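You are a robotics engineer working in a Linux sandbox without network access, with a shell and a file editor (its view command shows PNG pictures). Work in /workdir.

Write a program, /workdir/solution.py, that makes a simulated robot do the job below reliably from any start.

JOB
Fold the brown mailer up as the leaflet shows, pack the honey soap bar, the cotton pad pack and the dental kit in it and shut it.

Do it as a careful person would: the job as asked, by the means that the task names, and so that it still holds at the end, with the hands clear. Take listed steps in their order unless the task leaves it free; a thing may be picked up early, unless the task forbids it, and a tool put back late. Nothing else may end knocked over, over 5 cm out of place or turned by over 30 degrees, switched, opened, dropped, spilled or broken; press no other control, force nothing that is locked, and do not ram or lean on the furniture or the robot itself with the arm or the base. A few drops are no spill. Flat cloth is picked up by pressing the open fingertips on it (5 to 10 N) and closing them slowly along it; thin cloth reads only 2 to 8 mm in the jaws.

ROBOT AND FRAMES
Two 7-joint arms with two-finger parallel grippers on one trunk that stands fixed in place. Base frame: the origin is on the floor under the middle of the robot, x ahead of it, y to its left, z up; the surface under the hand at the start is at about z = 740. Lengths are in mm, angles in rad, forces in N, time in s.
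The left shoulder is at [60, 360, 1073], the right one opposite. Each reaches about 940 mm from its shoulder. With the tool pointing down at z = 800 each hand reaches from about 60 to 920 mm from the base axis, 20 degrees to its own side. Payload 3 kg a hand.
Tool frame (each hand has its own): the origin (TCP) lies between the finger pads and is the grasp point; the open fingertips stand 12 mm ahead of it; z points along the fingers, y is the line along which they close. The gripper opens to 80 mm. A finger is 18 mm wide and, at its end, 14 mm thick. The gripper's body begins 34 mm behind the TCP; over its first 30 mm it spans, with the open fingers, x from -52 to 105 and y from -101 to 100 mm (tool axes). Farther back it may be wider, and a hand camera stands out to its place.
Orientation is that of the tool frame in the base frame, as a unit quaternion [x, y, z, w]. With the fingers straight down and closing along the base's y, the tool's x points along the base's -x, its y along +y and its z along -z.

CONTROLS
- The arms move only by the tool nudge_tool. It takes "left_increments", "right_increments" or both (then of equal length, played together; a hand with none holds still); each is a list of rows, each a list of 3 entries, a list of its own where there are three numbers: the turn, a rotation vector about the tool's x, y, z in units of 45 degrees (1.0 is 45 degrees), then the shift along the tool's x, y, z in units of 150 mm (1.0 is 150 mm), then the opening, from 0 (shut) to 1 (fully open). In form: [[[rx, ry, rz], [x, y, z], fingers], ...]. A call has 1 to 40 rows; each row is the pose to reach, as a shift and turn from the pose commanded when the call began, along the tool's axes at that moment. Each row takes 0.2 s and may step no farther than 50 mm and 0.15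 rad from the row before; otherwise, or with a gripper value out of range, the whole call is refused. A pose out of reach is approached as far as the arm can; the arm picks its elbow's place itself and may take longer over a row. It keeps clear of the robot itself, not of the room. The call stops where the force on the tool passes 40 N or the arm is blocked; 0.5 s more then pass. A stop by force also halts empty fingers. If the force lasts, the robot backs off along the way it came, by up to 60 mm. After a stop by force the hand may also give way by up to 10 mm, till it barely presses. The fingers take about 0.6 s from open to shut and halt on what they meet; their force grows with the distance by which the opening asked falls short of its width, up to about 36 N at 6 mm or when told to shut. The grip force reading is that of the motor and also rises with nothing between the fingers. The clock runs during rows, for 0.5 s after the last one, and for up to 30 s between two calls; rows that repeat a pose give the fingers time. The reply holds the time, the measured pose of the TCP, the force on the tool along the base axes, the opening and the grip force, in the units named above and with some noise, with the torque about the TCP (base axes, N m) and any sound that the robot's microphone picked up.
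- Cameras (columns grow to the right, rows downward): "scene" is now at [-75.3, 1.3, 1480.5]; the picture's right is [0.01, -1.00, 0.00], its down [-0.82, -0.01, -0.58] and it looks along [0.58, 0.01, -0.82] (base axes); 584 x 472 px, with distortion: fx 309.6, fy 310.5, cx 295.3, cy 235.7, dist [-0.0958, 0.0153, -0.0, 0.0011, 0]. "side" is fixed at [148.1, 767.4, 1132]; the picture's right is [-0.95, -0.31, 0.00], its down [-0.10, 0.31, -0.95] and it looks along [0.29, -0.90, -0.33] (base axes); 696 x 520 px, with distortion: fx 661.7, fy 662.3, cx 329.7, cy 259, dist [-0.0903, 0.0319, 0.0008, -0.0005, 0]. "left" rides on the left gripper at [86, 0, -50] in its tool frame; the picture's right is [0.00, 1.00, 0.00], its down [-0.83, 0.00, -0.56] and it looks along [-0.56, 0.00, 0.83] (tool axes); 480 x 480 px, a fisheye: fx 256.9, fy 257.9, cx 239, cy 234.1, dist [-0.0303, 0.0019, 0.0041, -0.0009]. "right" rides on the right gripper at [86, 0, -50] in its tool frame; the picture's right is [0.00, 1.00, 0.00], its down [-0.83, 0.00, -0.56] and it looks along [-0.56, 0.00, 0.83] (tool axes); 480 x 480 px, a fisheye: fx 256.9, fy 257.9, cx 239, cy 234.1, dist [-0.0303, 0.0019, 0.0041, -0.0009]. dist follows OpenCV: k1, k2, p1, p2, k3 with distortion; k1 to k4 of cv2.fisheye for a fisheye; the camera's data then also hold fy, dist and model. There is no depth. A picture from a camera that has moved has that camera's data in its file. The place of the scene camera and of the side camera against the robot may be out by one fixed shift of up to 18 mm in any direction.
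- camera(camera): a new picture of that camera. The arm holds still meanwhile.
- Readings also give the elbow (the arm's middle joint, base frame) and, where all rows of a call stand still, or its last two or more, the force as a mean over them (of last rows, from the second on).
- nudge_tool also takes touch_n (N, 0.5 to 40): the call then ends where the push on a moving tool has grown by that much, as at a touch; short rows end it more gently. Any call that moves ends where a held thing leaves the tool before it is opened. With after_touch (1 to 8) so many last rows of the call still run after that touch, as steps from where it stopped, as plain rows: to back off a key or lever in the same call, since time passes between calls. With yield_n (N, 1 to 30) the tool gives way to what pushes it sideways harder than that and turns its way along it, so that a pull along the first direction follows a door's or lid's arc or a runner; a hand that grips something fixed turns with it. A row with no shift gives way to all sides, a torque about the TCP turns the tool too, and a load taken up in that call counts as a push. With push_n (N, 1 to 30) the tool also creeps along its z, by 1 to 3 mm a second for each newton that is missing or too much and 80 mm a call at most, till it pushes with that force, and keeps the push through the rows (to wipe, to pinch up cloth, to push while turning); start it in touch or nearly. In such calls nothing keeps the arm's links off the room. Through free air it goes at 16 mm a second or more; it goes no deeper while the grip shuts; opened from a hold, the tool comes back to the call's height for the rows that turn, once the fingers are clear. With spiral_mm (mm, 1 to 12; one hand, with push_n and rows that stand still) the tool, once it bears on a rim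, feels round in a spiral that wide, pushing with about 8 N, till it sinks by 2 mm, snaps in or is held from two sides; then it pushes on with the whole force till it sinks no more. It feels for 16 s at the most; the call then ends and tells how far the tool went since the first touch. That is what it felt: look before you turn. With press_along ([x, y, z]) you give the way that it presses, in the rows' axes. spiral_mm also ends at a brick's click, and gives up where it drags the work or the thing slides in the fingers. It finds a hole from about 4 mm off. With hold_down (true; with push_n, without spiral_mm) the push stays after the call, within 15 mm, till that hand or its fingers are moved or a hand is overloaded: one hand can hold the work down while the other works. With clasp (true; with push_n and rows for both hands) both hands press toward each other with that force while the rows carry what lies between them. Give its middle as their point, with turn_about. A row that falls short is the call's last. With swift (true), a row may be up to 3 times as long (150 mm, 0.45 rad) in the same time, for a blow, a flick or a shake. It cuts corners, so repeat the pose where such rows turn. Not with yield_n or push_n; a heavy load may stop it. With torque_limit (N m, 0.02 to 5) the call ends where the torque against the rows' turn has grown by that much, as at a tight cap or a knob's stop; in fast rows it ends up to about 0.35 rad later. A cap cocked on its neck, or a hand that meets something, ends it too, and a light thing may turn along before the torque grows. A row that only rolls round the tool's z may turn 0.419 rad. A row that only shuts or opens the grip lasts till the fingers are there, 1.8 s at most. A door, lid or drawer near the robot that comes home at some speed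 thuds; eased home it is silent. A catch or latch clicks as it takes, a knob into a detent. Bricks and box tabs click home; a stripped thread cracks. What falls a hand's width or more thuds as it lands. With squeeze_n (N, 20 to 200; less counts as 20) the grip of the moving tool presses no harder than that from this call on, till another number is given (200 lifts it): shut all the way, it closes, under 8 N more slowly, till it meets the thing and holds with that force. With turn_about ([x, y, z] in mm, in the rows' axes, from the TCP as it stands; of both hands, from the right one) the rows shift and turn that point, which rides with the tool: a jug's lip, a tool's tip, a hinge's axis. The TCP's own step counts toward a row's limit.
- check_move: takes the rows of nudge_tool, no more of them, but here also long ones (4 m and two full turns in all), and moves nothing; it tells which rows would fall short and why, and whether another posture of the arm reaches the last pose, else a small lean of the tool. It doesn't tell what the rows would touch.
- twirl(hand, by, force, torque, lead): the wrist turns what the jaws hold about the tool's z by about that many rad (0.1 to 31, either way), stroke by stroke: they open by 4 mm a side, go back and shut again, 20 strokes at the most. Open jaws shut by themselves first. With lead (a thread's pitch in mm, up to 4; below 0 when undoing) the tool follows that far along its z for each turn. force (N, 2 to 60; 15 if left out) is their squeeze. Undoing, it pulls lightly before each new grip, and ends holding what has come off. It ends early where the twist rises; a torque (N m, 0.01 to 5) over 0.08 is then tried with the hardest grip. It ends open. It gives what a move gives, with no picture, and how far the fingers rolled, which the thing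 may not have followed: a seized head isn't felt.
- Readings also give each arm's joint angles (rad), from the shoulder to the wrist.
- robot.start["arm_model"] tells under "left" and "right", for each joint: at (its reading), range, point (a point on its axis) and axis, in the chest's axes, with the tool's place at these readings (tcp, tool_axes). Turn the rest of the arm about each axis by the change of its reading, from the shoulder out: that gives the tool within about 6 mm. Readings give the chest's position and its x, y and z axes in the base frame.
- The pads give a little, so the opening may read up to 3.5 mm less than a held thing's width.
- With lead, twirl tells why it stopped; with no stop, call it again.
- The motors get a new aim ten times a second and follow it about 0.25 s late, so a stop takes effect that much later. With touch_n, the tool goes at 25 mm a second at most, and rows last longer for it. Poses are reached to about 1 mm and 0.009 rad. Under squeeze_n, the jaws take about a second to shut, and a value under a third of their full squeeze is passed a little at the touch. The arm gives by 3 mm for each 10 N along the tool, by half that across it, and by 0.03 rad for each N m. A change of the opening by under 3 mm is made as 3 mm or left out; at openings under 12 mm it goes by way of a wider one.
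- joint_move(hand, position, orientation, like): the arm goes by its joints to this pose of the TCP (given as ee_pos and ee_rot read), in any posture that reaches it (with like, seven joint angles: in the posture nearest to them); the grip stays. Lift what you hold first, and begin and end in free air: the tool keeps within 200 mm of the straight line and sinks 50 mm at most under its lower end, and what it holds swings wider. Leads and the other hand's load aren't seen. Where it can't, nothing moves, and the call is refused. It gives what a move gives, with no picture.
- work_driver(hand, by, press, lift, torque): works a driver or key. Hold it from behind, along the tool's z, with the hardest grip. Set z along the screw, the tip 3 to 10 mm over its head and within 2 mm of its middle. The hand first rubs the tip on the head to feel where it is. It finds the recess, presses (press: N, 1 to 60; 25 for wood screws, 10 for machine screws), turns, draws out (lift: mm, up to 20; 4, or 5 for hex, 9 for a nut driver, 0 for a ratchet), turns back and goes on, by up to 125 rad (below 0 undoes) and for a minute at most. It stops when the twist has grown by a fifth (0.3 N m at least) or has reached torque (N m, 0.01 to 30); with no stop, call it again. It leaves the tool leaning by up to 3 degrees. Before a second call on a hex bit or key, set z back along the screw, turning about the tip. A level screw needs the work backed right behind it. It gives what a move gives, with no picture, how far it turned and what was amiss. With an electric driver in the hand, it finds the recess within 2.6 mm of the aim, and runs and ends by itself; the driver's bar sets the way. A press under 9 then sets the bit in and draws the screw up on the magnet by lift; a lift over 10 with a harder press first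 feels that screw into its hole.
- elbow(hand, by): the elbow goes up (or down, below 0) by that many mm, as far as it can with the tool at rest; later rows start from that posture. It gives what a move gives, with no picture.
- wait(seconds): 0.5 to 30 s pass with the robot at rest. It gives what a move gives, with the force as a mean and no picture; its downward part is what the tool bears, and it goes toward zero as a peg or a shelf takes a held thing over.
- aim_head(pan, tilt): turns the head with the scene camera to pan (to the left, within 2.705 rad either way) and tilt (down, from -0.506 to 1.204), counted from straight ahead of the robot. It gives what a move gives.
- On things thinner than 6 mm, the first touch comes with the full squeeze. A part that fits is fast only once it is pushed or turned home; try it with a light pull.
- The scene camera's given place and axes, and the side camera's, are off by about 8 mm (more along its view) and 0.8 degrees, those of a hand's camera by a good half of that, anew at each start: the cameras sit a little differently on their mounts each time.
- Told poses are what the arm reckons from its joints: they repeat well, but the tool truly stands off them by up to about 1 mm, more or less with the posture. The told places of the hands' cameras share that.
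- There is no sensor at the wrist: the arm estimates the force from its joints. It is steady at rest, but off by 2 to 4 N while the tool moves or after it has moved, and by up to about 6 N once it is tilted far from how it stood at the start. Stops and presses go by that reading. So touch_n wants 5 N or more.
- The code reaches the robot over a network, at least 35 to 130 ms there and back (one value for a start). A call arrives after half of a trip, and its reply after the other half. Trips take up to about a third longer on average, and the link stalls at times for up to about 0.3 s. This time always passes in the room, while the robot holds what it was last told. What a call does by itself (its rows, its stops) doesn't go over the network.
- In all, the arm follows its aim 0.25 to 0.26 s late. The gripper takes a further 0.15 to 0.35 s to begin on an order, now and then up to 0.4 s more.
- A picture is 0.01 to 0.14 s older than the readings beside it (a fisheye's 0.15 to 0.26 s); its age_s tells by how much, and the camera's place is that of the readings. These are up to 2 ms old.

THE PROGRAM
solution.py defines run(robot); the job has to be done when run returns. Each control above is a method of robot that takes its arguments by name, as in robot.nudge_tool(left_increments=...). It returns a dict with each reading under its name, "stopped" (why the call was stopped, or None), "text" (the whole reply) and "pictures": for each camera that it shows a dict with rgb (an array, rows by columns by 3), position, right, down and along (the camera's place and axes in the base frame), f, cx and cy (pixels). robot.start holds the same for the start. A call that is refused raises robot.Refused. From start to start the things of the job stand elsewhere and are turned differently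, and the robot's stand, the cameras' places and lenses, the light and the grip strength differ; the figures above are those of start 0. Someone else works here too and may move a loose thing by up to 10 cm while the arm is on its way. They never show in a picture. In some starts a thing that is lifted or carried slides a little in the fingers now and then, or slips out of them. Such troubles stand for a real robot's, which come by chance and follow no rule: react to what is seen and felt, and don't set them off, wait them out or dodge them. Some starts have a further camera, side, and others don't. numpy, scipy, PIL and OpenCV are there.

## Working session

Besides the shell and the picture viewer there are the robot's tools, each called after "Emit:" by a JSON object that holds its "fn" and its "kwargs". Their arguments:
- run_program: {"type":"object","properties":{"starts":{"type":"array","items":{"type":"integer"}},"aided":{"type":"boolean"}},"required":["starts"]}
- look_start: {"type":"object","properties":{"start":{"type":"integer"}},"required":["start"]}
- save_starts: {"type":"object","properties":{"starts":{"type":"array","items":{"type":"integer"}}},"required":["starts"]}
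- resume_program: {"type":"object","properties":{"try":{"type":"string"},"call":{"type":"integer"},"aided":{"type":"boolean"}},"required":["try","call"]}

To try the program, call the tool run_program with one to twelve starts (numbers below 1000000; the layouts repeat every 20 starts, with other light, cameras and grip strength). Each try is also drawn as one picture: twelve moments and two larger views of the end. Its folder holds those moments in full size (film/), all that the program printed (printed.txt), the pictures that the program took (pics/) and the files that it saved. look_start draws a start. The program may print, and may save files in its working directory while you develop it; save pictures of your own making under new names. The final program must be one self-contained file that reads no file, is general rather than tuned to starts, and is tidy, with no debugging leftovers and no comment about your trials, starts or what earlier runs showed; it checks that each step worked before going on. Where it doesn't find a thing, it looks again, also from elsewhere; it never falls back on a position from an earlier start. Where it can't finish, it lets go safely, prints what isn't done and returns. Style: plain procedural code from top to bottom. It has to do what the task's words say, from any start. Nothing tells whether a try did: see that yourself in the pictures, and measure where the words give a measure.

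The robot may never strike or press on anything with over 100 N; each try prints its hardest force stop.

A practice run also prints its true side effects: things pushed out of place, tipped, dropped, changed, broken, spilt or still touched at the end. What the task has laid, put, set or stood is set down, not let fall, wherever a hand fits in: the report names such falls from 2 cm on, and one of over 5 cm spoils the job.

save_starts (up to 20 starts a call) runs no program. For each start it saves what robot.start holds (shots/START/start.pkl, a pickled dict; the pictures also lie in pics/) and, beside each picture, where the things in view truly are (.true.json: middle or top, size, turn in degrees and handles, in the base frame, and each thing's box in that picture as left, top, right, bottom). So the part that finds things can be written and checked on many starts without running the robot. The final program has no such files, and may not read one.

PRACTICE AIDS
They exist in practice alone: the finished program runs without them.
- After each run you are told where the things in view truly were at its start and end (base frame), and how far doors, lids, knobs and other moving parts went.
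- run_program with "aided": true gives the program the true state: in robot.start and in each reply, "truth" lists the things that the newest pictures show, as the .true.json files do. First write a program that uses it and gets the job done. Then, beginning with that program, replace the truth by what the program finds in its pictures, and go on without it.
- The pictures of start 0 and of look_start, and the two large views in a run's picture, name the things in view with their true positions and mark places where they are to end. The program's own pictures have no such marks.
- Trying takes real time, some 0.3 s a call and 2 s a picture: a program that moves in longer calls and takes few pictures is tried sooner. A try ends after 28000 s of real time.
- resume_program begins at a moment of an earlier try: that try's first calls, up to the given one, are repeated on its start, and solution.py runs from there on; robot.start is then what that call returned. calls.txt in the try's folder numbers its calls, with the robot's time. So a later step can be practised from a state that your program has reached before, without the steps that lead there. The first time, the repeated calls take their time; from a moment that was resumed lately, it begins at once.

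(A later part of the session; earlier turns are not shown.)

```bash
cd /workdir; cat dev/src/e_steps.py
```

```text
# ---------------------------------------------------------------- holding the mailer by its front wall

def wall_grip(hand, along=70., lean=20., side=None):
    return {'hand': hand, 'along': along, 'lean': lean, 'side': side or SIDE[hand]}


def pinch(grip, fold=90., opening=0., up=46., about=(0, 0, 0), turn=np.eye(3), shift=(0, 0, 0)):
    """The pose of a pinch on the front wall, with the whole mailer turned about a point and shifted."""
    (c, s), (upright, aslant) = cos_sin(fold), cos_sin(grip['lean'])
    along_wall, out = np.array([0, -c, s]), grip['side'] * X
    point = grip['along'] * out + (0, -WALL_Y, HALF) + up * along_wall
    axes = axes_from(-upright * along_wall - aslant * out, out)
    return at(about + turn @ (point - about) + shift, turn @ axes, opening, (0, 0, 0))


def grasp_fold():
    return float(np.clip(S['fold']['front'] + 9, 78, 90))


def take_wall(grip):
    hand, fold = grip['hand'], grasp_fold()
    above = pinch(grip, fold, 56, up=115)
    move({hand: [(above[0] + 60 * Z, *above[1:]), above, pinch(grip, fold, 56)]})
    move({hand: [pinch(grip, fold)] * 4}, squeeze_n=200)
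    if not 1.5 < width(hand) < 6:
        raise Stopped('the front wall is not between the fingers')
    move({hand: [pinch(grip, angle) for angle in between([fold, 90], 3)]})


def press_wall(grip, depth, fold=90.):
    move({grip['hand']: [pinch(grip, fold, shift=(0, 0, -depth))] * 3})


def release_wall(grip):
    fold = grasp_fold()
    move({grip['hand']: [pinch(grip, angle) for angle in between([90, fold], 2)]
          + [pinch(grip, fold, opening) for opening in (20, 40, 56, 56, 56)] + [pinch(grip, fold, 56, up=125)]})


def drag(grip, goal, outline):
    """Slide the mailer by its front wall to a new place, round whatever stands in the way."""
    way = []
    for place in route(S['place'], goal, outline):
        S['place'] = place
        way.append(pinch(grip))
    move({grip['hand']: way}, step=15)


def move_mailer(stage, trial):
    grip = wall_grip('left', 40, 10)
    take_wall(grip)
    drag(grip, best_place(stage), OPEN_OUTLINE if stage == 'sides' else BOX_OUTLINE)
    release_wall(grip)


# ---------------------------------------------------------------- front and back wall

def folding_hand():
    return 'right' if -45 < wrap(S['place'][2]) < 100 else 'left'


def slide_needed():
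    """The least shift of the flat mailer that brings its thumb notch within reach and onto the table."""
    shifts = np.array([(x, y, 0.) for x in range(-100, 101, 10) for y in range(-100, 101, 10)])
    places = S['place'] + shifts
    notch, camera = np.moveaxis(spread(places, [(0, -135), (0, -250)]), 1, 0)
    reach = np.linalg.norm(notch - SHOULDER[folding_hand()], axis=1)
    elbow_room = np.linalg.norm(camera - SHOULDER[OTHER[folding_hand()]], axis=1)
    cost = (np.linalg.norm(shifts, axis=1) / 10 + np.maximum(reach - 750, 0) / 2 + np.maximum(130 - elbow_room, 0) / 2
            + shortfall('inside', places, [(-60, -115), (60, -115)], 0)
            + shortfall('inside', places, [(0, 55)], 70) + shortfall('clear', places, FLAT_OUTLINE, 3))
    return shifts[np.argmin(cost)]


def slide_flat(trial):
    """Press on the flat mailer and stroke it along; it follows the fingertips about half way."""
    shift = slide_needed()
    hand = min(HANDS, key=lambda h: np.linalg.norm(S['place'][:2] - SHOULDER[h]))
    axes = mailer_frame()[1].T @ parked(hand)[1]
    stroke = mailer_frame()[1].T @ shift * min(2., 90 / np.linalg.norm(shift))
    start = np.array([0, 50, 0]) - stroke / 4
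    move({hand: [at(start + 90 * Z, axes, 80), at(start + 10 * Z, axes, 80)]})
    touch_down(hand, 12)
    move({hand: [shifted(hand, (0, 0, -3.5))] * 2})
    move({hand: [shifted(hand, stroke), shifted(hand, stroke + 60 * Z)]}, step=8)


def pry_front_wall(hand, across, first):
    """Push the shut fingers into the thumb notch and lift the wall's edge by friction."""
    upright, radius = leaning(-Y), WALL_HEIGHT + 3

    def on_edge(angle):
        point = rx(-angle) @ (0, -radius, 0.7 - HALF) + (across, -WALL_Y, HALF)
        return at(point, upright, 0, FLANK)

    move({hand: on_edge(first)}, step=3)
    radius -= 6
    for _ in range(5):
        move({hand: [on_edge(first)] * 3}, step=1.2)
        missing = 3.5 + give(hand)[1]
        if missing < 0.4:
            break
        radius -= min(1.2 * missing, 2.5)
    move({hand: [on_edge(angle) for angle in between([first, first + 12], 3)]}, step=2)
    move({hand: [on_edge(angle) for angle in between([first + 12, 56], 18)]}, step=5)


def fold_front_wall(trial):
    folder = folding_hand()
    holder = OTHER[folder]
    upright, across, first = leaning(-Y), (2., 4., 0., 3.)[trial], S['fold']['front']

    def behind_wall(angle, gap=0.):
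        axes = leaning(-Y, np.interp(angle, (22, 70), (10, 25)))
        edge = rx(-angle) @ (0, -WALL_HEIGHT, -HALF) + (0, -WALL_Y, HALF)
        past = axes[:, 2] if angle < 65 else rx(-angle) @ Y
        return at(edge + 10 * past - gap * Y, axes, 0, FLANK)

    if first < 15:
        move({folder: [at((0, -45, 120), upright, 0), at((0, -45, 9), upright, 0)]})
        touch_down(folder, 14)
        position, axes = measured(folder)
        S['table'] = (position + axes @ TIPS)[2] - 2 * HALF - 0.4
        move({folder: [at((0, -45, 12), upright, 0), at((across, -110, 30), upright, 0),
                       at((across, -139, 28), upright, 0), at((across, -139, 12), upright, 0)]}, step=20)
    brace = leaning(rz(-np.clip(wrap(S['place'][2]) + 75, 0, 25) * (holder == 'right')) @ Y, 30)
    move({holder: [at((0, 27, 150), brace, 70), at((0, 27, 14), brace, 70)]})
    hold_down(holder, 18, (0, 3))
    if first < 15:
        pry_front_wall(folder, across, max(first, 0))
        first = 22
        move({folder: [shifted(folder, (0, -28, 0)), behind_wall(first, 8)]})
    else:
        move({folder: [at((0, -135, 100), leaning(-Y, 10), 0), behind_wall(first, 12)]})
    move({folder: [behind_wall(angle) for angle in between([first, 122], 20)]})
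    wait(8)
    move({folder: [behind_wall(angle) for angle in range(120, 55, -10)]
          + [behind_wall(55, 12), at((0, -120, 95), leaning(-Y, 20), 0)]})
    move({holder: [shifted(holder, (0, 20, 130)), parked(holder)]})


def turn_mailer(trial):
    """Bring a mailer that lies far round into the working place."""
    goal = best_place('swing')
    turn = wrap(goal[2] - S['place'][2])

    def strain(grip):
        bearing = wrap(S['place'][2] + (90 - 90 * grip['side']), WRIST_MIDDLE[grip['hand']])
        twist = max(abs(bearing + share * turn - WRIST_MIDDLE[grip['hand']]) for share in (0, 1))
        return np.linalg.norm(pinch(grip)[0][:2] - SHOULDER[grip['hand']]) + 20 * max(twist - 125, 0)

    grip = min((wall_grip(hand, 30, 0, side) for hand in HANDS for side in (-1, 1)), key=strain)
    move({OTHER[grip['hand']]: shifted(OTHER[grip['hand']], (0, 0, 60))})
    take_wall(grip)
    drag(grip, goal, WALLED_OUTLINE)
    release_wall(grip)


def fold_back_wall(trial):
    """Hold the back wall on the table and swing the floor over it, which creases the wall past upright."""
    grip, brace = wall_grip('left'), ry(14) @ leaning(Y, 26)
    hinge = np.array([0, WALL_Y, HALF])

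    def swung(angle, squeeze):
        return pinch(grip, max(90, angle - 38) - angle, about=hinge, turn=rx(-angle), shift=squeeze * rx(-angle) @ Y)

    take_wall(grip)
    drag(grip, best_place('swing'), WALLED_OUTLINE)
    move({'right': [at((120, 108, 150), brace, 0), at((65, 108, 40), brace, 0), at((65, 108, 16), brace, 0)]})
    hold_down('right', 20)
    try:
        move({'left': [swung(angle, np.clip((angle - 60) / 15, 0, 2)) for angle in range(3, 109, 3)]})
        move({'right': [shifted('right', (0, 5, 12)), shifted('right', (20, 25, 30)),
                        at((290, 150, 80), leaning(Y, 20), 0)]})
        move({'left': [swung(angle, 2) for angle in between([108, 141], 12)]})
        wait(10)
    finally:
        reached = min(range(0, 142, 3), key=lambda a: np.linalg.norm(swung(a, 0)[0] - measured('left')[0]))
        move({'left': [swung(angle, -2 * (70 < angle < 110)) for angle in between([reached, 0], 30)]})
    # The swing has bent the front wall outward, so it is creased once more.
    move({'left': [pinch(grip, angle) for angle in between([90, 118], 8)], 'right': shifted('right', (0, 0, 20))})
    wait(8)
    move({'left': [pinch(grip, angle) for angle in between([118, 90], 5)]})
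    move({'right': at((330, 60, 220), outward('right', 0), 80)})
    drag(grip, best_place('sides'), OPEN_OUTLINE)
    release_wall(grip)


# ---------------------------------------------------------------- ears and side walls

def inner_finger(hand, x, y, z, lean=0., opening=80., roll=0., depth=7.):
    """Fingers that close across the mailer, with the tip of the one nearer its middle at this point."""
    s = SIDE[hand]
    return at((s * x, y, z), outward(hand, 90, lean, roll), opening, (0, s * (opening / 2 + depth), 12))


def fold_front_ear(hand):
    move({hand: [inner_finger(hand, 160, -90, 130), inner_finger(hand, 134, -85, 32)]})
    move({hand: [inner_finger(hand, x, y, 32) for x, y in ((134, -45), (125, -30), (105, -28), (75, -28), (65, -30))]},
         step=10)
    wait(5)
    move({hand: [inner_finger(hand, 90, -28, 32), inner_finger(hand, 135, -28, 32), inner_finger(hand, 180, 0, 110)]},
         step=20)


def start_back_ear(hand):
    """Pinch the ear under the lid's wing and turn it forward; a push would bring the wall forward with it."""
    s, tilt = SIDE[hand], rx(90 - S['fold']['back']).T

    def on_ear(angle, opening, back=0.):
        axes = tilt @ rz(-s * angle) @ outward(hand, 0, 32)
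        point = (s * 95, WALL_Y, HALF) + tilt @ rz(-s * angle) @ (s * 38, 0, 42)
        return at(point, axes, opening, (0, 0, back))

    first = S['fold'][hand + ' back ear']
    outside = on_ear(first, 40, 60)
    move({hand: [(outside[0] + mailer_frame()[1] @ (s * 60, -20, 50), *outside[1:]), on_ear(first, 40, 40),
                 on_ear(first, 40)]}, step=30)
    set_fingers(hand, 0, squeeze_n=200)
    if not 1.5 < width(hand) < 6:
        raise Stopped('the ear is not between the fingers')
    move({hand: [on_ear(angle, 0) for angle in between([first, 88], 16)]})
    wait(3)
    move({hand: [on_ear(angle, 0) for angle in between([88, 52], 6)] + [on_ear(52, opening) for opening in (20, 40, 40)]
          + [on_ear(52, 40, 70)]}, step=20)


def fold_back_ear(hand):
    wall = WALL_Y + 38 / np.tan(np.radians(S['fold']['back']))
    if S['fold'][hand + ' back ear'] < 35:
        start_back_ear(hand)
    move({hand: [inner_finger(hand, 175, wall - 40, 100, 22), inner_finger(hand, 155, wall - 27, 36, 22)]})
    sweep = ((135, 27), (120, 31), (100, 34), (75, 31), (60, 25))
    move({hand: [inner_finger(hand, x, wall - ahead, 36, 22) for x, ahead in sweep]}, step=10)
    wait(7)
    move({hand: [inner_finger(hand, 90, wall - 35, 36, 22), inner_finger(hand, 135, wall - 35, 36, 22),
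                 inner_finger(hand, 180, 10, 110, 10)]}, step=20)


def ears_folded(hand):
    return min(S['fold'][f'{hand} {end} ear'] for end in ('front', 'back')) > 72


def fold_ears(hand, trial):
    grip = wall_grip(OTHER[hand])
    take_wall(grip)
    press_wall(grip, 6)
    if S['fold'][hand + ' front ear'] <= 72:
        fold_front_ear(hand)
    if S['fold'][hand + ' back ear'] <= 72:
        fold_back_ear(hand)
    release_wall(grip)


def crease_side(hand, trial):
    """Roll the mailer onto its side flap, which then stands off the table."""
    grip, s = wall_grip(hand, 60, -10), SIDE[hand]

    def rolled(angle):
        return pinch(grip, about=np.array([s * SIDE_X, 0, HALF]), turn=ry(s * angle),
                     shift=(0, 0, -2 * np.clip((angle - 30) / 20, 0, 1)))

    take_wall(grip)
    move({hand: [rolled(angle) for angle in between([0, 60], 20)]})
    wait(5)
    move({hand: [rolled(angle) for angle in between([60, 0], 12)]})
    release_wall(grip)


def clamp_ears(hand, upright):
    """Draw the back wall upright with the palm on its ear, then pinch the tips of both ears together."""
    s = SIDE[hand]

    def on_ear(back, lift, opening=40.):
        point = rx(back) @ (0, 54.2, 40.5) + (s * 98, WALL_Y - 17, HALF + lift)
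        return at(point, outward(hand, 90), opening, (0, 0, PALM))

    first = S['fold']['back'] - 4
    move({hand: [at((s * 200, 0, 130), outward(hand, 90), 40), at((s * 98, 15, 85), outward(hand, 90), 40),
                 on_ear(first, 6)]})
    move({hand: [on_ear(first, -3.5)] * 2}, step=2)
    move({hand: [on_ear(back, -3.5) for back in between([first, upright + 1], 10)]}, step=3)
    move({hand: [on_ear(upright, -5.5, 0)] * 5}, squeeze_n=200)
    if not 1.5 < width(hand) < 9:
        raise Stopped('the ears are not between the fingers')


def release_ears(hand):
    s = SIDE[hand]
    move({hand: [shifted(hand, (0, 0, 5), opening) for opening in (15, 30, 40, 40, 40)]
          + [shifted(hand, (0, 0, 20), 40), shifted(hand, (s * 50, 0, 85), 40)]})


def roll_side(hand):
    """Lift the side flap by its edge and fold it over the ears with the back of a finger."""
    curled = S['fold'][hand + ' top'] + S['fold'][hand + ' inner'] > 50
    length = WALL_HEIGHT + 4 if curled else 134

    def finger(x, z, opening=80., roll=-15.):
        return inner_finger(hand, x, -8, z, 0, opening, roll, 13)

    def under_edge(angle, gap=0.):
        c, s = cos_sin(angle)
        share = 1 if curled else np.clip((angle - 30) / 30, 0, 1)
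        below = 10 if curled else 12 + max(angle - 30, 0) / 4
        return finger(SIDE_X + length * c + gap, HALF + length * s - below, 50 + 30 * share, -8 - 7 * share)

    first = min(S['fold'][hand + ' wall'], 60)
    move({hand: [finger(270, 170, 50, -8), under_edge(first, 25), under_edge(first, 3)]})
    if move({hand: [under_edge(angle) for angle in between([first, 88], 9)]}, step=10, touch_n=14):
        raise Stopped('the side flap has caught on something')
    if width(OTHER[hand]) < 1.5:
        raise Stopped('the mailer has slipped out of the other hand')
    over = ((100, 68), (92, 76), (72, 78), (58, 70)) if curled else ((80, 102), (66, 95), (56, 84))
    move({hand: [finger(x, z) for x, z in (*over, (56, 30))]}, step=5)
    move({hand: [finger(62, 28, 60), finger(68, 27, 40), finger(70, 27, 28), finger(70, 27, 28)]}, step=4)


def lock_side(hand):
    """Squeeze the double wall and press on its top till the tabs click into their slots."""
    def astride(z, opening):
        return at((SIDE[hand] * 95, -8, z), outward(hand, 90), opening)

    clicks = S['clicks']
    move({hand: [astride(25, 24)] * 2}, step=4)
    for gap, depth in ((11.6, 14), (12.5, 13), (11.6, 11), (14, 12)):
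        for _ in range(6):
            move({hand: [astride(25, 0)] * 5}, squeeze_n=200)
            if width(hand) < 12:
                break
            # The pad grips the inner wall's edge; opening a little lets it slide down.
            move({hand: [astride(25, width(hand) + 5)] * 3})
        move({hand: [astride(25, gap)] * 6})
        move({hand: [astride(depth, gap)] * 8}, step=2)
        move({hand: astride(25, gap)}, step=4)
        if S['clicks'] > clicks:
            S['locked'].add(hand)
            break
    move({hand: [astride(26, 48)] * 3 + [astride(110, 48)]})


def side_locked(hand):
    return hand in S['locked'] and S['fold'][hand + ' wall'] > 84


def fold_side(hand, trial):
    holder = OTHER[hand]
    if holder in S['locked']:
        grip = wall_grip(holder, 60)
        take_wall(grip)
        press_wall(grip, 6, 89)
        roll_side(hand)
        release_wall(grip)
    else:
        grip = wall_grip(hand, 70, 15)
        take_wall(grip)
        press_wall(grip, 3, 91)
        # The side flap has to pass the lid's wing, so the back wall stays a little short of upright.
        clamp_ears(holder, 87 - np.clip(S['fold'][hand + ' wing'] / 3, 0, 3))
        release_wall(grip)
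        roll_side(hand)
        release_ears(holder)
    park(holder)
    lock_side(hand)


# ---------------------------------------------------------------- lid, wings and tuck flap

def tuck_pinch(hand, across, lid, tilt, opening, up=33., lean=0.):
    """A pinch on the tuck flap, which then points `tilt` forward from the vertical."""
    point = lid_edge(lid) + across * X + up * (rx(tilt) @ Z)
    return at(point, rx(tilt) @ outward(hand, 0, lean), opening, (0, 0, 0))


def take_tuck(hand, across, lid, tilt, lean=0.):
    move({hand: [tuck_pinch(hand, across + 50 * SIDE[hand], lid, tilt, 70, 120, lean),
                 tuck_pinch(hand, across, lid, tilt, 70, 90, lean), tuck_pinch(hand, across, lid, tilt, 70, lean=lean)]})
    set_fingers(hand, 0, 5, squeeze_n=200)
    if not 1.5 < width(hand) < 6:
        raise Stopped('the tuck flap is not between the fingers')


def release_tuck(hand):
    position, axes, _ = S['aim'][hand]
    move({hand: [(position, axes, opening) for opening in (30, 70, 70, 70)] + [(position - 75 * axes[:, 2], axes, 70)]})


def bend_lid_back(trial):
    """Bend the lid back, out of the way of the packing hand; that also creases the tuck flap."""
    grip = wall_grip('left', 60)
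    lid, tilt = S['fold']['lid'], S['fold']['lid'] + S['fold']['tuck']
    take_wall(grip)
    drag(grip, best_place('packing'), BOX_OUTLINE)
    press_wall(grip, 5, 89)
    take_tuck('right', 45, lid, tilt)
    move({'right': [tuck_pinch('right', 45, *key, 0) for key in between([(lid, tilt), (-76, 16)], 20)]})
    wait(8)
    move({'right': [tuck_pinch('right', 45, *key, 0) for key in between([(-76, 16), (-43, 10)], 7)]})
    release_tuck('right')
    release_wall(grip)


def fold_wing(hand, trial):
    """One hand holds the lid by its tuck flap, the other sweeps the wing round with a finger."""
    holder, s, lid = OTHER[hand], SIDE[hand], S['fold']['lid']

    def finger(x, y, swivel=0., z=128.):
        point = LID_HINGE + rx(lid) @ ((s * x, y, z) - LID_HINGE)
        return at(point, rx(lid) @ outward(hand, swivel, 78), 80, (0, -s * 40, 12))

    sweep = [(125, 58), (120, 40), (107, 24), (89, 14, 3), (68, 13, 6), (55, 24, 6), (53, 27.5 + 3 * trial, 6)]
    take_tuck(holder, s * 52, lid, -4, 5)
    move({hand: [finger(260, 60, 0, 240), finger(200, 85), finger(127, 80)]})
    move({hand: [finger(*key) for key in sweep]}, step=6)
    wait(8)
    move({hand: [finger(*key) for key in sweep[-2:2:-1]] + [finger(130, 5), finger(230, 5)]}, step=15)
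    release_tuck(holder)
    move({hand: finger(270, 30, 0, 230), holder: shifted(holder, (-s * 90, 0, 20))})


def raise_lid(trial):
    """Crease the tuck flap with the palm and bring the lid forward, while the left hand stops the box."""
    lid, tuck = S['fold']['lid'], S['fold']['tuck']
    ceiling = lid_edge(0)[2] + 3

    def stop(y, z):
        return at((0, y, z), outward('left', 90, 38), 70, FLANK)

    def palm(point, ahead, tilt):
        """The palm on a point that lies `ahead` of the rear finger."""
        return at(point, rx(tilt) @ outward('right'), 80, (0, ahead - 40, PALM))

    def cupped(angle):
        if angle < 0:
            return palm(lid_edge(angle) + 3 * Z, HALF, min(0, (angle + 10) / 5))
        behind = (ceiling - 46 - LID_HINGE[2]) * np.tan(np.radians(angle))
        return palm((0, WALL_Y - behind, ceiling), HALF, 0)

    tip = lid_edge(lid) + TUCK_LENGTH * (rx(lid + tuck) @ Z)
    flat = lid_edge(-30) + TUCK_LENGTH * (rx(86) @ Z)
    move({'right': [palm(tip + 70 * Z, 60, -15), palm(tip + 10 * Z, 60, -15)],
          'left': [stop(-150, 150), stop(-100, 50), stop(-61, 45)]})
    move({'right': [palm(tip + share * (flat - tip) + HALF * Z, 60, 11 * share - 15) for share in (0.2, 0.5, 0.8, 1)]},
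         step=4)
    wait(8)
    move({'right': [cupped(angle) for angle in between([-30, 26], 20)]}, step=6)
    wait(8)
    move({'right': [cupped(angle) for angle in between([26, 0], 6)]}, step=8)
    move({'right': [shifted('right', (0, 4, 12)), shifted('right', (0, 8, 90))],
          'left': [stop(-100, 50), stop(-160, 140)]}, step=15)


def shut_lid(trial):
    """Hold lid and tuck flap as a V between the fingertips and swing them in till the flap is behind the wall."""
    lid, tuck = S['fold']['lid'], S['fold']['tuck']

    def on_tuck(lid, tuck, tilt, opening, gap=0.):
        point = lid_edge(lid) + rx(lid + tuck) @ (0, HALF + gap, 38)
        return at(point, rx(tilt) @ outward('right'), opening, (0, opening / 2, 12))

    def on_lid(lid, tilt, opening, gap=0.):
        point = LID_HINGE + rx(lid) @ (0, HALF + gap, LID_LENGTH - 38)
        return at(point, rx(tilt) @ outward('right'), opening, (0, -opening / 2, 12))

    tilt = min(lid + tuck - 104, -22)
    ahead = max(lid, 18)
    move({'right': [on_tuck(lid, tuck, -10, 80, 80), on_tuck(lid, tuck, tilt, 80, 40), on_tuck(lid, tuck, tilt, 80, 6)]})
    keys = [(lid, tuck, tilt, 80), (ahead + 2, max(tuck, 90), ahead - 40, 80), (ahead + 8, 112, ahead - 26, 70),
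            (ahead + 10, 112, ahead - 24, 47), (48, 112, 14, 47), (66, 112, 32, 47)]
    move({'right': [on_tuck(*key) for key in between(keys, 6)]}, step=6)
    move({'right': [on_lid(66, 32, opening) for opening in (52, 60, 70, 80, 80)]})
    move({'right': [on_lid(*key, 80) for key in between([(66, 32), (78, 16)], 6)]}, step=4)
    move({'right': [on_lid(*key, 80) for key in between([(78, 16), (90, 8)], 6)]}, step=2, touch_n=12)
    move({'right': [shifted('right', (0, 0, 12)), shifted('right', (0, 0, 90))]}, step=10)


def press_lid(trial):
    axes = outward('right', 90)
    move({'right': [at((0, -42, 160), axes, 60), at((0, -42, lid_edge(S['fold']['lid'])[2] + 10), axes, 60)]})
    move({'right': at((0, -42, LID_HINGE[2] - 5 - 3 * trial), axes, 60)}, step=1.5, touch_n=12 + 6 * trial)
    move({'right': [shifted('right', (0, 0, 12)), shifted('right', (0, 0, 90))]}, step=10)
```

```bash
cd /workdir; cat dev/aid.py dev/aid_truth.py dev/t_clear.py dev/dry.py dev/build.sh dev/sum.sh dev/lg.sh dev/model.py
```

```text
# ---------------------------------------------------------------- DEV AID
import pickle, sys, traceback
TR = {}
NAMES = {'front': 'front wall', 'back': 'back wall', 'lid': 'lid', 'tuck': 'tuck flap'}
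for _h in HANDS:
    NAMES.update({f'{_h} front ear': f'{_h} front ear', f'{_h} back ear': f'{_h} back ear', f'{_h} wall': f'{_h} outer wall',
                  f'{_h} top': f'{_h} wall top', f'{_h} inner': f'{_h} inner wall', f'{_h} wing': f'{_h} lid wing'})
SHORT = {k: (k[0].upper() if ' ' not in k else ''.join(w[0] for w in k.replace('wing', 'g').replace('wall', 'o').split())) for k in NAMES}
LOG = {'calls': 0, 'n': 0, 'fresh': set()}
np.set_printoptions(precision=1, suppress=True, linewidth=200)
_note = note


def true_folds():
    return {k: TR['brown mailer ' + v]['now'] for k, v in NAMES.items() if 'brown mailer ' + v in TR}


def state():
    m = TR.get('brown mailer')
    return (' '.join(f'{SHORT[k]}={v:.0f}' for k, v in true_folds().items() if abs(v) > 1.5)
            + (f" M{[int(v) for v in m['centre']]} y{m['yaw']:.0f} t{m['tilt']}" if m else ''))


def note(reading):
    _note(reading)
    f = sys._getframe(1)
    names = []
    while f and f.f_code.co_name != 'attempt' and len(names) < 4:
        names.append(f'{f.f_code.co_name}:{f.f_lineno}' if f.f_code.co_name not in ('move', 'wait') else '')
        f = f.f_back
    extra = [l for l in reading['text'].split('\n') if not l.startswith(('clock', 'left_', 'right_', 'chest', 'head ', 'stops so', 'left joints', 'right joints'))]
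    hands = ''
    if 'place' in S and not reading.get('pictures'):
        o, T = mailer_frame()
        for h in HANDS:
            p, R = measured(h)
            F = T.T @ np.array(reading[h + '_wrist_force'])
            if p[2] < S['table'] + 240:
                hands += f" |{h[0]} {np.rint(T.T @ (p + R @ TIPS - o)).astype(int)} F{np.rint(F).astype(int)} w{width(h):.0f} q{np.array(reading[h + '_joint angles'])[[2, 4, 5, 6]]}"
    LOG['file'].write(f"{LOG['calls']} t{reading['clock']:.0f} {' '.join(n for n in names if n)}{hands} {state()} {'!! ' + ' '.join(extra)[:200] if extra else ''}\n")
    LOG['file'].flush()
    return reading


def true_place():
    m = TR['brown mailer']
    place = np.array([*m['centre'][:2], m['yaw']], float)
    return place


def keep(what, views):
    LOG['n'] += 1
    pickle.dump({'what': what, 'call': LOG['calls'], 'truth': dict(TR), 'fresh': set(LOG['fresh']),
                 'views': [{k: v for k, v in view.items() if k != 'tint'} for view in views],
                 'S': {k: v for k, v in S.items() if k not in ('robot', 'reading')}}, open(f"look{LOG['n']:02d}.pkl", 'wb'))


def say(*a):
    line = ' '.join(str(x) for x in a)
    LOG['file'].write('## ' + line + '\n')
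    LOG['file'].flush()


print = say


def from_truth():
    S['place'] = true_place()
    S['fold'].update(true_folds())
    for name in GOODS:
        if name in TR:
            S['goods'][name] = np.array([*TR[name]['centre'], TR[name]['yaw']], float)


def goods_text():
    o, T = mailer_frame(true_place())
    return ' '.join(f"{n.split()[1]}{np.rint(T.T @ (np.array(TR[n]['centre']) - o)).astype(int)}y{wrap(TR[n]['yaw'] - true_place()[2], 0, 180):.0f}t{TR[n]['tilt']}" for n in GOODS if n in TR)


_run = run


class Spy:
    def __init__(self, robot):
        self.robot, self.start, self.Refused = robot, robot.start, robot.Refused

    def __getattr__(self, name):
        def call(**kw):
            LOG['calls'] += 1
            reading = getattr(self.robot, name)(**kw)
            for t in reading.get('truth', []):
                TR[t['name']] = t
                LOG['fresh'].add(t['name'])
            return reading
        return call


def run(robot):
    LOG['file'] = open('log.txt', 'w')
    for t in robot.start.get('truth', []):
        TR[t['name']] = t
    try:
        _run(Spy(robot))
    except Exception:
        say(traceback.format_exc()[-900:])


def look(what=''):
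    LOG['fresh'] = set()
    park()
    views = [shoot(c) for c in ('scene', 'left', 'right')]
    keep(what, views)
    from_truth()
    stale = [SHORT[k] for k, v in NAMES.items() if 'brown mailer ' + v not in LOG['fresh']]
    say(f"LOOK{LOG['n']} c{LOG['calls']} t{S['reading']['clock']:.0f} {what}:", state(), 'stale', *stale, goods_text() if 'pack' in what or 'lid' in what else '')


def look_at_good(name):
    keep('hover ' + name, [shoot('left')])
    from_truth()


def survey():
    from_truth()
    move({hand: (np.array([420, -SIDE[hand] * 440, 1050.]), parked(hand)[1], 80) for hand in HANDS})
    views = [shoot('scene')]
    map_table(views[0])
    origin = mailer_frame()[0] + mailer_frame()[1] @ (0, 50, 0)
    for ahead, aside, height, bearing, lean in ((-60, 190, 250, 130, 0), (60, 170, 200, 80, -8), (-30, 240, 282, 110, 0)):
        move({hand: (origin + (ahead, -SIDE[hand] * aside, height), leaning(rz(-SIDE[hand] * bearing) @ X, lean), 80) for hand in HANDS})
        views += [shoot(hand) for hand in HANDS]
    keep('survey', views)
    look('start')
    say('places', *[(s, best_place(s)) for s in STAGES], 'slide', slide_needed())
import sys; sys.path.insert(0,'/workdir/dev')
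from dry import *
import model as M
KEY={'front':'F','back':'B','lid':'L','tuck':'T'}
for h in ('left','right'):
    for a,b in (('front ear','fe'),('back ear','be'),('wall','o'),('top','t'),('inner','i'),('wing','w')): KEY[f'{h} {a}']=h[0]+b
def clearance(r,h,over={},lim=6,skip=()):
    o,T=G['mailer_frame'](r[3]); p,R,g=r[2][h]; A={KEY[k]:v for k,v in r[4].items()}; A.update(over)
    t=M.clear(A,T.T@(p-o),T.T@R,max(g,3),lim)
    return np.rint(T.T@(p+R@G['TIPS']-o)),', '.join(x for x in t.split(', ') if x and x.split('/')[1].split()[0] not in skip)
if __name__=='__main__':
    rec=play(*CASES[18])
    rs=[r for r in rec if r[0]==sys.argv[1] and r[1] in sys.argv[2].split(',')]
    over=eval(sys.argv[4]) if len(sys.argv)>4 else {}
    for i,r in list(enumerate(rs))[::2]:
        p,t=clearance(r,sys.argv[3],over,skip=sys.argv[5:])
        if t: print(i,p,t)
"""dry run: records the rows of all steps with nominal fold angles"""
import sys; sys.path[:0]=['/workdir','/workdir/dev']
import numpy as np, glob
src=''.join(open(f).read() for f in sorted(glob.glob('/workdir/dev/src/*.py')))
G={}; exec(src,G); S=G['S']
REC=[]; cur=['']
def move(ways,step=45.,**o):
    rows=G['rows_through']({h:w if isinstance(w,list) else [w] for h,w in ways.items()},step)
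    fn=sys._getframe(1).f_code.co_name
    for i in range(len(next(iter(rows.values())))):
        S['aim'].update({h:rows[h][i] for h in rows}); REC.append((cur[0],fn,dict(S['aim']),S['place'].copy(),dict(S['fold']),list(rows)))
    return False
W={'w':3}
G.update(move=move,wait=lambda s:None,touch_down=lambda h,r:move({h:G['shifted'](h,(0,0,-5))}),hold_down=lambda h,p,s=0:move({h:G['shifted'](h,(0,0,-11))}),
 width=lambda h:W['w'],give=lambda h:np.array([0,-3.5,0]),measured=lambda h:S['aim'][h][:2],look_at_good=lambda n:None,
 route=lambda a,b,o:G['between']([a,[b[0],b[1],a[2]+G['wrap'](b[2]-a[2])]],8))
def play(start,places,goods):
    REC.clear(); G['best_place']=lambda s:np.array(places[s],float)
    S.update(place=np.array(start,float),table=740.,fold=dict.fromkeys(G['PANELS'],0.),clicks=0,locked=set(),carrying=False,goods={n:np.array(g,float) for n,g in zip(G['GOODS'],goods)})
    S['aim']={h:G['parked'](h) for h in G['HANDS']}; f=S['fold']
    def do(name,after={},/,**k):
        cur[0]=name+' '+' '.join(v.split()[-1] for v in k.values()); G[name](*k.values(),0); S['table']=740.; f.update(after); G['park']()
    do('fold_front_wall',{'front':69})
    if abs(G['wrap'](start[2]+90))>40: do('turn_mailer')
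    do('fold_back_wall',{'back':66})
    for h in ('right','left'): do('fold_ears',{h+' front ear':94,h+' back ear':94},hand=h)
    for h in ('right','left'):
        do('crease_side',{h+' wall':30},hand=h); do('fold_side',{h+' wall':90,h+' top':82,h+' inner':97,'front':87,'back':87},hand=h); S['locked'].add(h)
    do('bend_lid_back',{'lid':-41,'tuck':55})
    for n in G['GOODS']:
        W['w']=G['GOODS'][n][n==G['KIT']]; do('pack',name=n)
    W['w']=3
    do('move_mailer',stage='lid')
    for h in ('right','left'): do('fold_wing',{h+' wing':93},hand=h)
    do('raise_lid',{'lid':-7,'tuck':69}); do('shut_lid',{'lid':86,'tuck':92}); do('press_lid')
    return list(REC)
CASES={18:((505,-161,-86),dict(swing=(450,-170,-86),sides=(490,-170,-86),packing=(440,-140,-86),lid=(440,-120,-86)),[(500,195,753,-99),(578,167,752,-106),(648,143,752,-112)]),
 2:((403,-296,-85),dict(swing=(430,-270,-86),sides=(490,-260,-86),packing=(420,-230,-86),lid=(440,-130,-86)),[(520,83,753,-85),(439,83,752,-90),(360,83,752,-90)]),
 7:((587,-199,142),dict(swing=(450,-230,-86),sides=(510,-230,-86),packing=(450,-200,-86),lid=(450,-120,-86)),[(510,235,753,-20),(482,159,752,-20),(455,85,752,-20)])}
#!/bin/bash
# usage: dev/build.sh [extra dev files...]
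cd /workdir/dev
cat src/*.py "$@" > /workdir/solution.py
python3 -m py_compile /workdir/solution.py && python3 -m pyflakes /workdir/solution.py 2>/dev/null
#!/bin/bash
# usage: sum.sh RUN  -> looks and trouble of each start
for d in /workdir/runs/$1_*/; do echo "=== $d"; grep -E '^##|!!' $d/log.txt | grep -v 'as much as\|changed by as m\|^## places\|start:' | sed -E 's/ stale( [a-zA-Z]{1,3})*( |$)/ /; s/q\[[^]]*\]//g; s/\(the readings are from.*//; s/ +/ /g; s/\[ /[/g; s/^## LOOK/L/; s/, 74[0-2]\]/]/' | python3 -c "
import sys,re
last={}
for l in sys.stdin:
    def f(m):
        k,v=m.group(1),int(m.group(2)); o=last.get(k); 
        if o is not None and abs(o-v)<3: return ''
        last[k]=v; return m.group(0)
    print(re.sub(r' ([a-zA-Z]{1,3})=(-?\d+)',f,l.rstrip())[:${2:-230}])
"; done
#!/bin/bash
# usage: lg.sh RUN from to
d=$(ls -d /workdir/runs/$1*/ | tail -1); awk -v a=$2 -v b=$3 '($1+0>=a && $1+0<=b)' $d/log.txt | sed -E 's/ attempt:[0-9]+//; s/ +/ /g; s/\[ /[/g; s/the force on the tool changed by as much.*/TOUCH/; s/\(the readings are from.*//' | cut -c1-${4:-260}
import numpy as np, cv2
from scipy.spatial.transform import Rotation as Rot
def rot(a,d): return Rot.from_rotvec(np.asarray(a,float)*np.radians(d)).as_matrix()
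def rect(x0,x1,y0,y1): return [(x0,y0),(x1,y0),(x1,y1),(x0,y1)]
PAN={'M':(None,None,None,rect(-98,98,-57.5,57.5)),
 'F':('M',(0,-57.5),(0,-1),rect(-95,95,-122.5,-57.5)),'B':('M',(0,57.5),(0,1),rect(-95,95,57.5,122.4)),
 'L':('B',(0,122.4),(0,1),rect(-87,87,122.4,234)),'T':('L',(0,234),(0,1),[(-81,234),(81,234),(81,275),(75,287),(63,292.5),(-63,292.5),(-75,287),(-81,275)])}
for s,n in ((-1,'l'),(1,'r')):
    m=lambda P,t=1:[(s*x,t*y) for x,y in P]
    ear=[(95,60),(148,60),(148,103),(123,120),(95,121)]
    PAN[n+'fe']=('F',(s*95,0),(s,0),m(ear,-1)); PAN[n+'be']=('B',(s*95,0),(s,0),m(ear))
    PAN[n+'o']=('M',(s*98.3,0),(s,0),m(rect(98.3,163.3,-58,58))); PAN[n+'t']=(n+'o',(s*163.3,0),(s,0),m(rect(163.3,170.1,-56,56)))
    PAN[n+'i']=(n+'t',(s*170.1,0),(s,0),m([(170.1,-54),(232,-51),(232,51),(170.1,54)]))
    PAN[n+'w']=('L',(s*87,0),(s,0),m([(87,125),(106,131),(123,141),(135,156),(141,173),(141,207),(87,227)]))
def frames(A):
    T={'M':(np.eye(3),np.zeros(3))}
    for k,(par,hp,u,_) in PAN.items():
        if par is None: continue
        Q=rot(np.cross([u[0],u[1],0],[0,0,1]),A.get(k,0)); h=np.array([hp[0],hp[1],1.5]); R,t=T[par]
        T[k]=(R@Q,R@(h-Q@h)+t)
    return T
def fill(P,d=3):
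    P=np.array(P,np.float32); o=[]
    for a,b in zip(P,np.roll(P,-1,0)):
        n=int(np.linalg.norm(b-a)/1.5)+1; o+=[a+(b-a)*i/n for i in range(n)]
    for x in np.arange(P[:,0].min(),P[:,0].max(),d):
        for y in np.arange(P[:,1].min(),P[:,1].max(),d):
            if cv2.pointPolygonTest(P,(float(x),float(y)),False)>0: o.append((x,y))
    o=np.array(o); return np.c_[o,np.full(len(o),1.5)]
PTS={k:fill(v[3]) for k,v in PAN.items()}
def points(A):
    return {k:PTS[k]@R.T+t for k,(R,t) in frames(A).items()}
def sbox(p,lo,hi):
    d=np.maximum(lo-p,p-hi); return np.linalg.norm(np.maximum(d,0),axis=1)+np.minimum(d.max(1),0)
def handsdf(p,g):
    o={}; z=p[:,2]; n=len(p); c=lambda *a:np.column_stack([np.broadcast_to(v,n) for v in a])
    t=np.interp(z,[-34,-5,12],[27,15,13]); w=np.interp(z,[-34,12],[10.5,9])
    o['f+']=sbox(p,c(-w,g/2,-34),c(w,g/2+t,12)); o['f-']=sbox(p,c(-w,-g/2-t,-34),c(w,-g/2,12))
    b=np.interp(z,[-80,-34],[32,20]); o['body']=sbox(p,c(-b,-101,-100),c(b,101,-34))
    o['bbox']=sbox(p,c(-52,-16,-88),c(-20,16,-50)); o['cam']=np.minimum(sbox(p,c(75,-12,-88),c(105,12,-50)),sbox(p,c(0,-12,-100),c(90,12,-80)))
    o['wrist']=np.maximum(np.hypot(p[:,0],p[:,1])-48,np.maximum(z+100,-300-z))
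    return o
TABLE=np.array([(x,y,0.) for x in range(-450,451,6) for y in range(-350,400,6)])
def clear(A,p,R,g,lim=8):
    """p,R: TCP in the box frame"""
    out=[]; Q=points(A); Q['table']=TABLE
    for k,q in Q.items():
        for part,d in handsdf((q-p)@R,g).items():
            m=d.min()-(0 if k=='table' else 1.5)
            if m<lim: out.append(f'{part}/{k} {m:.0f}')
    return ', '.join(out)
def touch(A,key,p,R,g,lo=0,hi=180):
    """least angle of one panel at which it is clear of the hand, searched down from hi"""
    for a in np.arange(hi,lo-1,-2):
        Rr,t=frames({**A,key:a})[key]
        if min(d.min() for d in handsdf((PTS[key]@Rr.T+t-p)@R,g).values())<1.5: return a+2
    return None
```

```bash
cd /workdir; sed -i "s/for k,v in r\[4\].items()}/for k,v in r[4].items() if k in KEY}/" dev/t_clear.py
python3 dev/t_clear.py 'fold_ears right' start_back_ear right "dict(F=90,rfe=94)" rbe; echo; python3 dev/t_clear.py 'fold_ears right' fold_back_ear right "dict(F=90,rfe=94,rbe=50)"  | head -30
```

```text
20 [137.  77.  46.] bbox/rw -12
22 [128.  72.  33.] body/rw 3, bbox/rw -17
24 [127.  70.  31.] body/rw 2, bbox/rw -17, wrist/rw 3
26 [126.  68.  32.] body/rw 2, bbox/rw -14, wrist/rw 3
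28 [126.  65.  33.] body/rw 3, bbox/rw -11, wrist/rw 4
30 [125.  62.  34.] body/rw 4, bbox/rw -8, wrist/rw 4
32 [124.  60.  35.] body/rw 5, bbox/rw -6
34 [123.  57.  37.] bbox/rw -4
36 [122.  55.  38.] bbox/rw -2
38 [120.  52.  39.] bbox/rw -1
40 [116.  48.  40.] bbox/rw 4
62 [114.  48.  41.] bbox/rw 5
64 [114.  48.  41.] bbox/rw 5

14 [182.  47.  36.] f+/rbe -7
16 [167.  43.  36.] f+/rbe -8
18 [154.  41.  36.] f+/rbe -1
24 [107.  49.  36.] cam/F -2, cam/rfe -2
28 [167.  39.  36.] f+/rbe -6
```

```bash
cd /workdir; grep -n "def fold_back_ear" -A28 runs/065_start3/solution.py; grep -n "fold_back_ear\|fold_ears" runs/065_start3/log.txt | sed -E 's/ attempt:[0-9]+//; s/ +/ /g; s/\[ /[/g; s/q\[[^]]*\]//g' | cut -c1-250
```

```text
663:def fold_back_ear(hand):
664-    """Start the ear from behind, under the lid's wing, then change fingers and sweep it round."""
665-    wall = WALL_Y + 38 / np.tan(np.radians(S['fold']['back']))
666-    if S['fold'][hand + ' back ear'] < 20:
667-        move({hand: [rear_finger(hand, x, wall + 16, z, 28) for x, z in ((190, 110), (182, 40), (139, 40))]})
668-        move({hand: [rear_finger(hand, x, y, 40, 28) for x, y in ((139, 55), (134, 42), (127, 31), (121, 25))]}, step=8)
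669-        wait(4)
670-        move({hand: [rear_finger(hand, *point, 28)
671-                     for point in ((134, 42, 40), (146, 60, 40), (185, 68, 46), (200, 60, 95))]}, step=20)
672-    move({hand: [inner_finger(hand, 180, wall - 6, 90, 24), inner_finger(hand, 168, wall - 5, 36, 24)]})
673-    sweep = ((147, 7), (135, 19), (120, 29), (100, 34), (75, 31), (60, 25))
674-    move({hand: [inner_finger(hand, x, wall - ahead, 36, 22) for x, ahead in sweep]}, step=10)
675-    wait(7)
676-    move({hand: [inner_finger(hand, 90, wall - 35, 36, 22), inner_finger(hand, 135, wall - 35, 36, 22),
677-                 inner_finger(hand, 180, 10, 110, 10)]}, step=20)
678-
679-
680-def ears_folded(hand):
681-    return min(S['fold'][f'{hand} {end} ear'] for end in ('front', 'back')) > 72
682-
683-
684-def fold_ears(trial, hand):
685-    grip = wall_grip(OTHER[hand])
686-    take_wall(grip)
687-    press_wall(grip, 6)
688-    if S['fold'][hand + ' front ear'] <= 72:
689-        fold_front_ear(hand)
690-    if S['fold'][hand + ' back ear'] <= 72:
691-        fold_back_ear(hand)
60:71 t174 take_wall:489 fold_ears:686 |l [-66 -65 36] F[-1 -1 -1] w56  F=69 B=63 M[501, -241, 742] y-81 t0 
61:72 t176 take_wall:490 fold_ears:686 |l [-66 -65 36] F[-1 -1 0] w3  F=78 B=64 M[501, -240, 742] y-81 t0 
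62:73 t178 take_wall:493 fold_ears:686 |l [-66 -57 37] F[-1 0 0] w3  F=90 B=65 M[502, -240, 742] y-81 t0 
63:74 t179 press_wall:497 fold_ears:687 |l [-65 -57 36] F[-3 -1 13] w3  F=90 B=65 M[502, -240, 741] y-81 t0 
64:75 t183 fold_front_ear:655 fold_ears:689 |l [-65 -57 36] F[-3 0 13] w3  |r [181 -85 33] F[2 1 -2] w80  F=90 B=65 M[502, -240, 742] y-81 t0 
65:76 t186 fold_front_ear:656 fold_ears:689 |l [-65 -57 36] F[-4 -1 13] w3  |r [112 -29 33] F[2 4 0] w80  F=90 B=65 rfe=159 M[502, -240, 742] y-80 t0 
66:77 t192 fold_front_ear:658 fold_ears:689 |l [-65 -57 36] F[-3 0 13] w3  |r [112 -29 33] F[1 4 0] w80  F=90 B=65 rfe=159 M[502, -240, 742] y-81 t0 
67:78 t195 fold_front_ear:659 fold_ears:689 |l [-65 -57 36] F[-3 0 13] w3  |r [227 1 110] F[0 1 -1] w80  F=90 B=65 rfe=159 M[502, -241, 742] y-81 t0 
68:79 t200 fold_back_ear:667 fold_ears:691 |l [-65 -57 36] F[-3 0 12] w3  |r [139 54 40] F[1 0 -2] w80  F=90 B=65 rfe=93 M[502, -241, 741] y-81 t0 
69:80 t202 fold_back_ear:668 fold_ears:691 |l [-66 -58 37] F[-9 -2 14] w3  |r [127 -12 43] F[14 9 1] w80  F=90 B=65 rfe=93 rbe=40 ro=-4 rt=3 M[500, -241, 743] y-82 t1 
70:81 t207 fold_back_ear:669 fold_ears:691 |l [-66 -58 36] F[-6 -2 13] w3  |r [123 -14 41] F[5 4 -3] w80  F=91 B=65 rfe=93 rbe=55 M[499, -241, 742] y-82 t0 
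71:82 t210 fold_back_ear:670 fold_ears:691 |l [-66 -58 36] F[-4 -2 12] w3  |r [199 21 96] F[3 2 -2] w80  F=90 B=79 rfe=93 rbe=27 M[500, -241, 742] y-81 t0 
72:83 t215 fold_back_ear:672 fold_ears:691 |l [-65 -58 36] F[-3 -2 12] w3  |r [215 72 36] F[1 2 0] w80  F=90 B=79 rfe=93 rbe=27 M[500, -241, 742] y-81 t0 
73:84 t218 fold_back_ear:674 fold_ears:691 |l [-66 -57 35] F[-4 -1 12] w3  |r [106 52 36] F[1 3 1] w80  F=89 B=68 rfe=93 rbe=160 rg=7 M[504, -238, 741] y-79 t0 
74:85 t226 fold_back_ear:675 fold_ears:691 |l [-66 -57 35] F[-4 -1 12] w3  |r [106 52 36] F[1 4 1] w80  F=89 B=68 rfe=93 rbe=159 rg=7 M[504, -238, 741] y-79 t0 
75:86 t229 fold_back_ear:676 fold_ears:691 |l [-66 -57 35] F[-3 -1 12] w3  |r [227 11 110] F[1 0 -1] w80  F=90 B=67 rfe=93 rbe=159 rg=7 M[503, -239, 741] y-80 t0 
76:87 t232 release_wall:502 fold_ears:692 |l [-65 -81 112] F[0 0 -1] w56  |r [227 11 110] F[1 0 -2] w80  F=69 B=67 rfe=93 rbe=94 rg=7 M[501, -240, 741] y-81 t0 
80:93 t240 take_wall:489 fold_ears:686 |r [66 -64 35] F[0 2 -3] w56  F=69 B=67 rfe=93 rbe=94 rg=7 M[501, -240, 741] y-81 t0 
81:94 t242 take_wall:490 fold_ears:686 |r [66 -64 36] F[0 3 -3] w3  F=78 B=67 rfe=93 rbe=94 rg=7 M[502, -241, 742] y-81 t0 
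82:95 t243 take_wall:493 fold_ears:686 |r [66 -57 37] F[1 0 -2] w3  F=90 B=67 rfe=93 rbe=94 rg=7 M[502, -241, 742] y-81 t0 
83:96 t245 press_wall:497 fold_ears:687 |r [65 -56 36] F[1 -2 12] w3  F=90 B=67 rfe=93 rbe=94 rg=7 M[502, -241, 741] y-81 t0 
84:97 t248 fold_front_ear:655 fold_ears:689 |l [-181 -86 32] F[-2 -1 0] w78  |r [65 -56 36] F[1 -1 12] w3  F=90 B=67 rfe=93 rbe=94 rg=7 M[502, -241, 741] y-81 t0 
85:98 t252 fold_front_ear:656 fold_ears:689 |l [-112 -30 32] F[-1 1 0] w80  |r [66 -56 36] F[-2 -1 14] w3  F=90 B=67 lfe=161 rfe=93 rbe=94 rg=7 M[503, -241, 742] y-82 t0 
86:99 t257 fold_front_ear:658 fold_ears:689 |l [-112 -30 32] F[-1 1 0] w80  |r [66 -56 36] F[-1 -1 14] w3  F=90 B=67 lfe=160 rfe=93 rbe=94 rg=7 M[503, -241, 741] y-82 t0 
87:100 t260 fold_front_ear:659 fold_ears:689 |l [-226 0 110] F[0 0 0] w80  |r [66 -56 36] F[-1 -1 14] w3  F=90 B=67 lfe=160 rfe=93 rbe=94 rg=7 M[503, -241, 741] y-81 t0 
88:101 t265 fold_back_ear:667 fold_ears:691 |l [-139 49 40] F[0 0 0] w80  |r [66 -56 36] F[1 0 11] w3  F=90 B=67 lfe=94 rfe=93 rbe=94 rg=7 M[503, -241, 741] y-81 t0 
89:102 t268 fold_back_ear:668 fold_ears:691 |l [-121 -15 40] F[-4 1 0] w80  |r [66 -56 36] F[1 0 11] w3  F=90 B=67 lfe=94 lbe=60 rfe=93 rbe=94 rg=7 M[502, -241, 742] y-81 t0 
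90:103 t273 fold_back_ear:669 fold_ears:691 |l [-121 -15 40] F[-4 0 1] w80  |r [66 -56 36] F[1 0 11] w3  F=90 B=67 lfe=94 lbe=60 rfe=93 rbe=94 rg=7 M[502, -241, 741] y-81 t0 
91:104 t276 fold_back_ear:670 fold_ears:691 |l [-200 20 95] F[-1 0 -1] w80  |r [66 -56 36] F[0 0 12] w3  F=90 B=80 lfe=94 lbe=32 rfe=93 rbe=94 rg=7 M[502, -241, 741] y-81 t0 
92:105 t280 fold_back_ear:672 fold_ears:691 |l [-215 69 36] F[0 0 0] w80  |r [66 -56 36] F[2 -1 11] w3  F=90 B=80 lfe=94 lbe=32 rfe=93 rbe=94 rg=7 M[502, -241, 741] y-81 t0 
93:106 t284 fold_back_ear:674 fold_ears:691 |l [-107 48 36] F[-1 -1 -1] w80  |r [66 -56 36] F[1 0 11] w3  F=90 B=68 lfe=94 lbe=159 rfe=93 rbe=94 rg=7 M[504, -241, 741] y-82 t0 
94:107 t292 fold_back_ear:675 fold_ears:691 |l [-107 48 36] F[-1 -1 0] w80  |r [66 -56 36] F[1 0 11] w3  F=90 B=67 lfe=94 lbe=158 rfe=93 rbe=94 rg=7 M[504, -241, 741] y-82 t0 
95:108 t295 fold_back_ear:676 fold_ears:691 |l [-227 10 110] F[-1 0 -1] w80  |r [66 -56 36] F[1 0 11] w3  F=90 B=67 lfe=94 lbe=158 rfe=93 rbe=94 rg=7 M[503, -241, 741] y-81 t0 
96:109 t299 release_wall:502 fold_ears:692 |l [-226 10 110] F[-1 0 -1] w80  |r [66 -80 113] F[1 2 -2] w56  F=69 B=67 lfe=94 lbe=93 rfe=93 rbe=94 rg=7 M[502, -242, 741] y-81 t0 
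```

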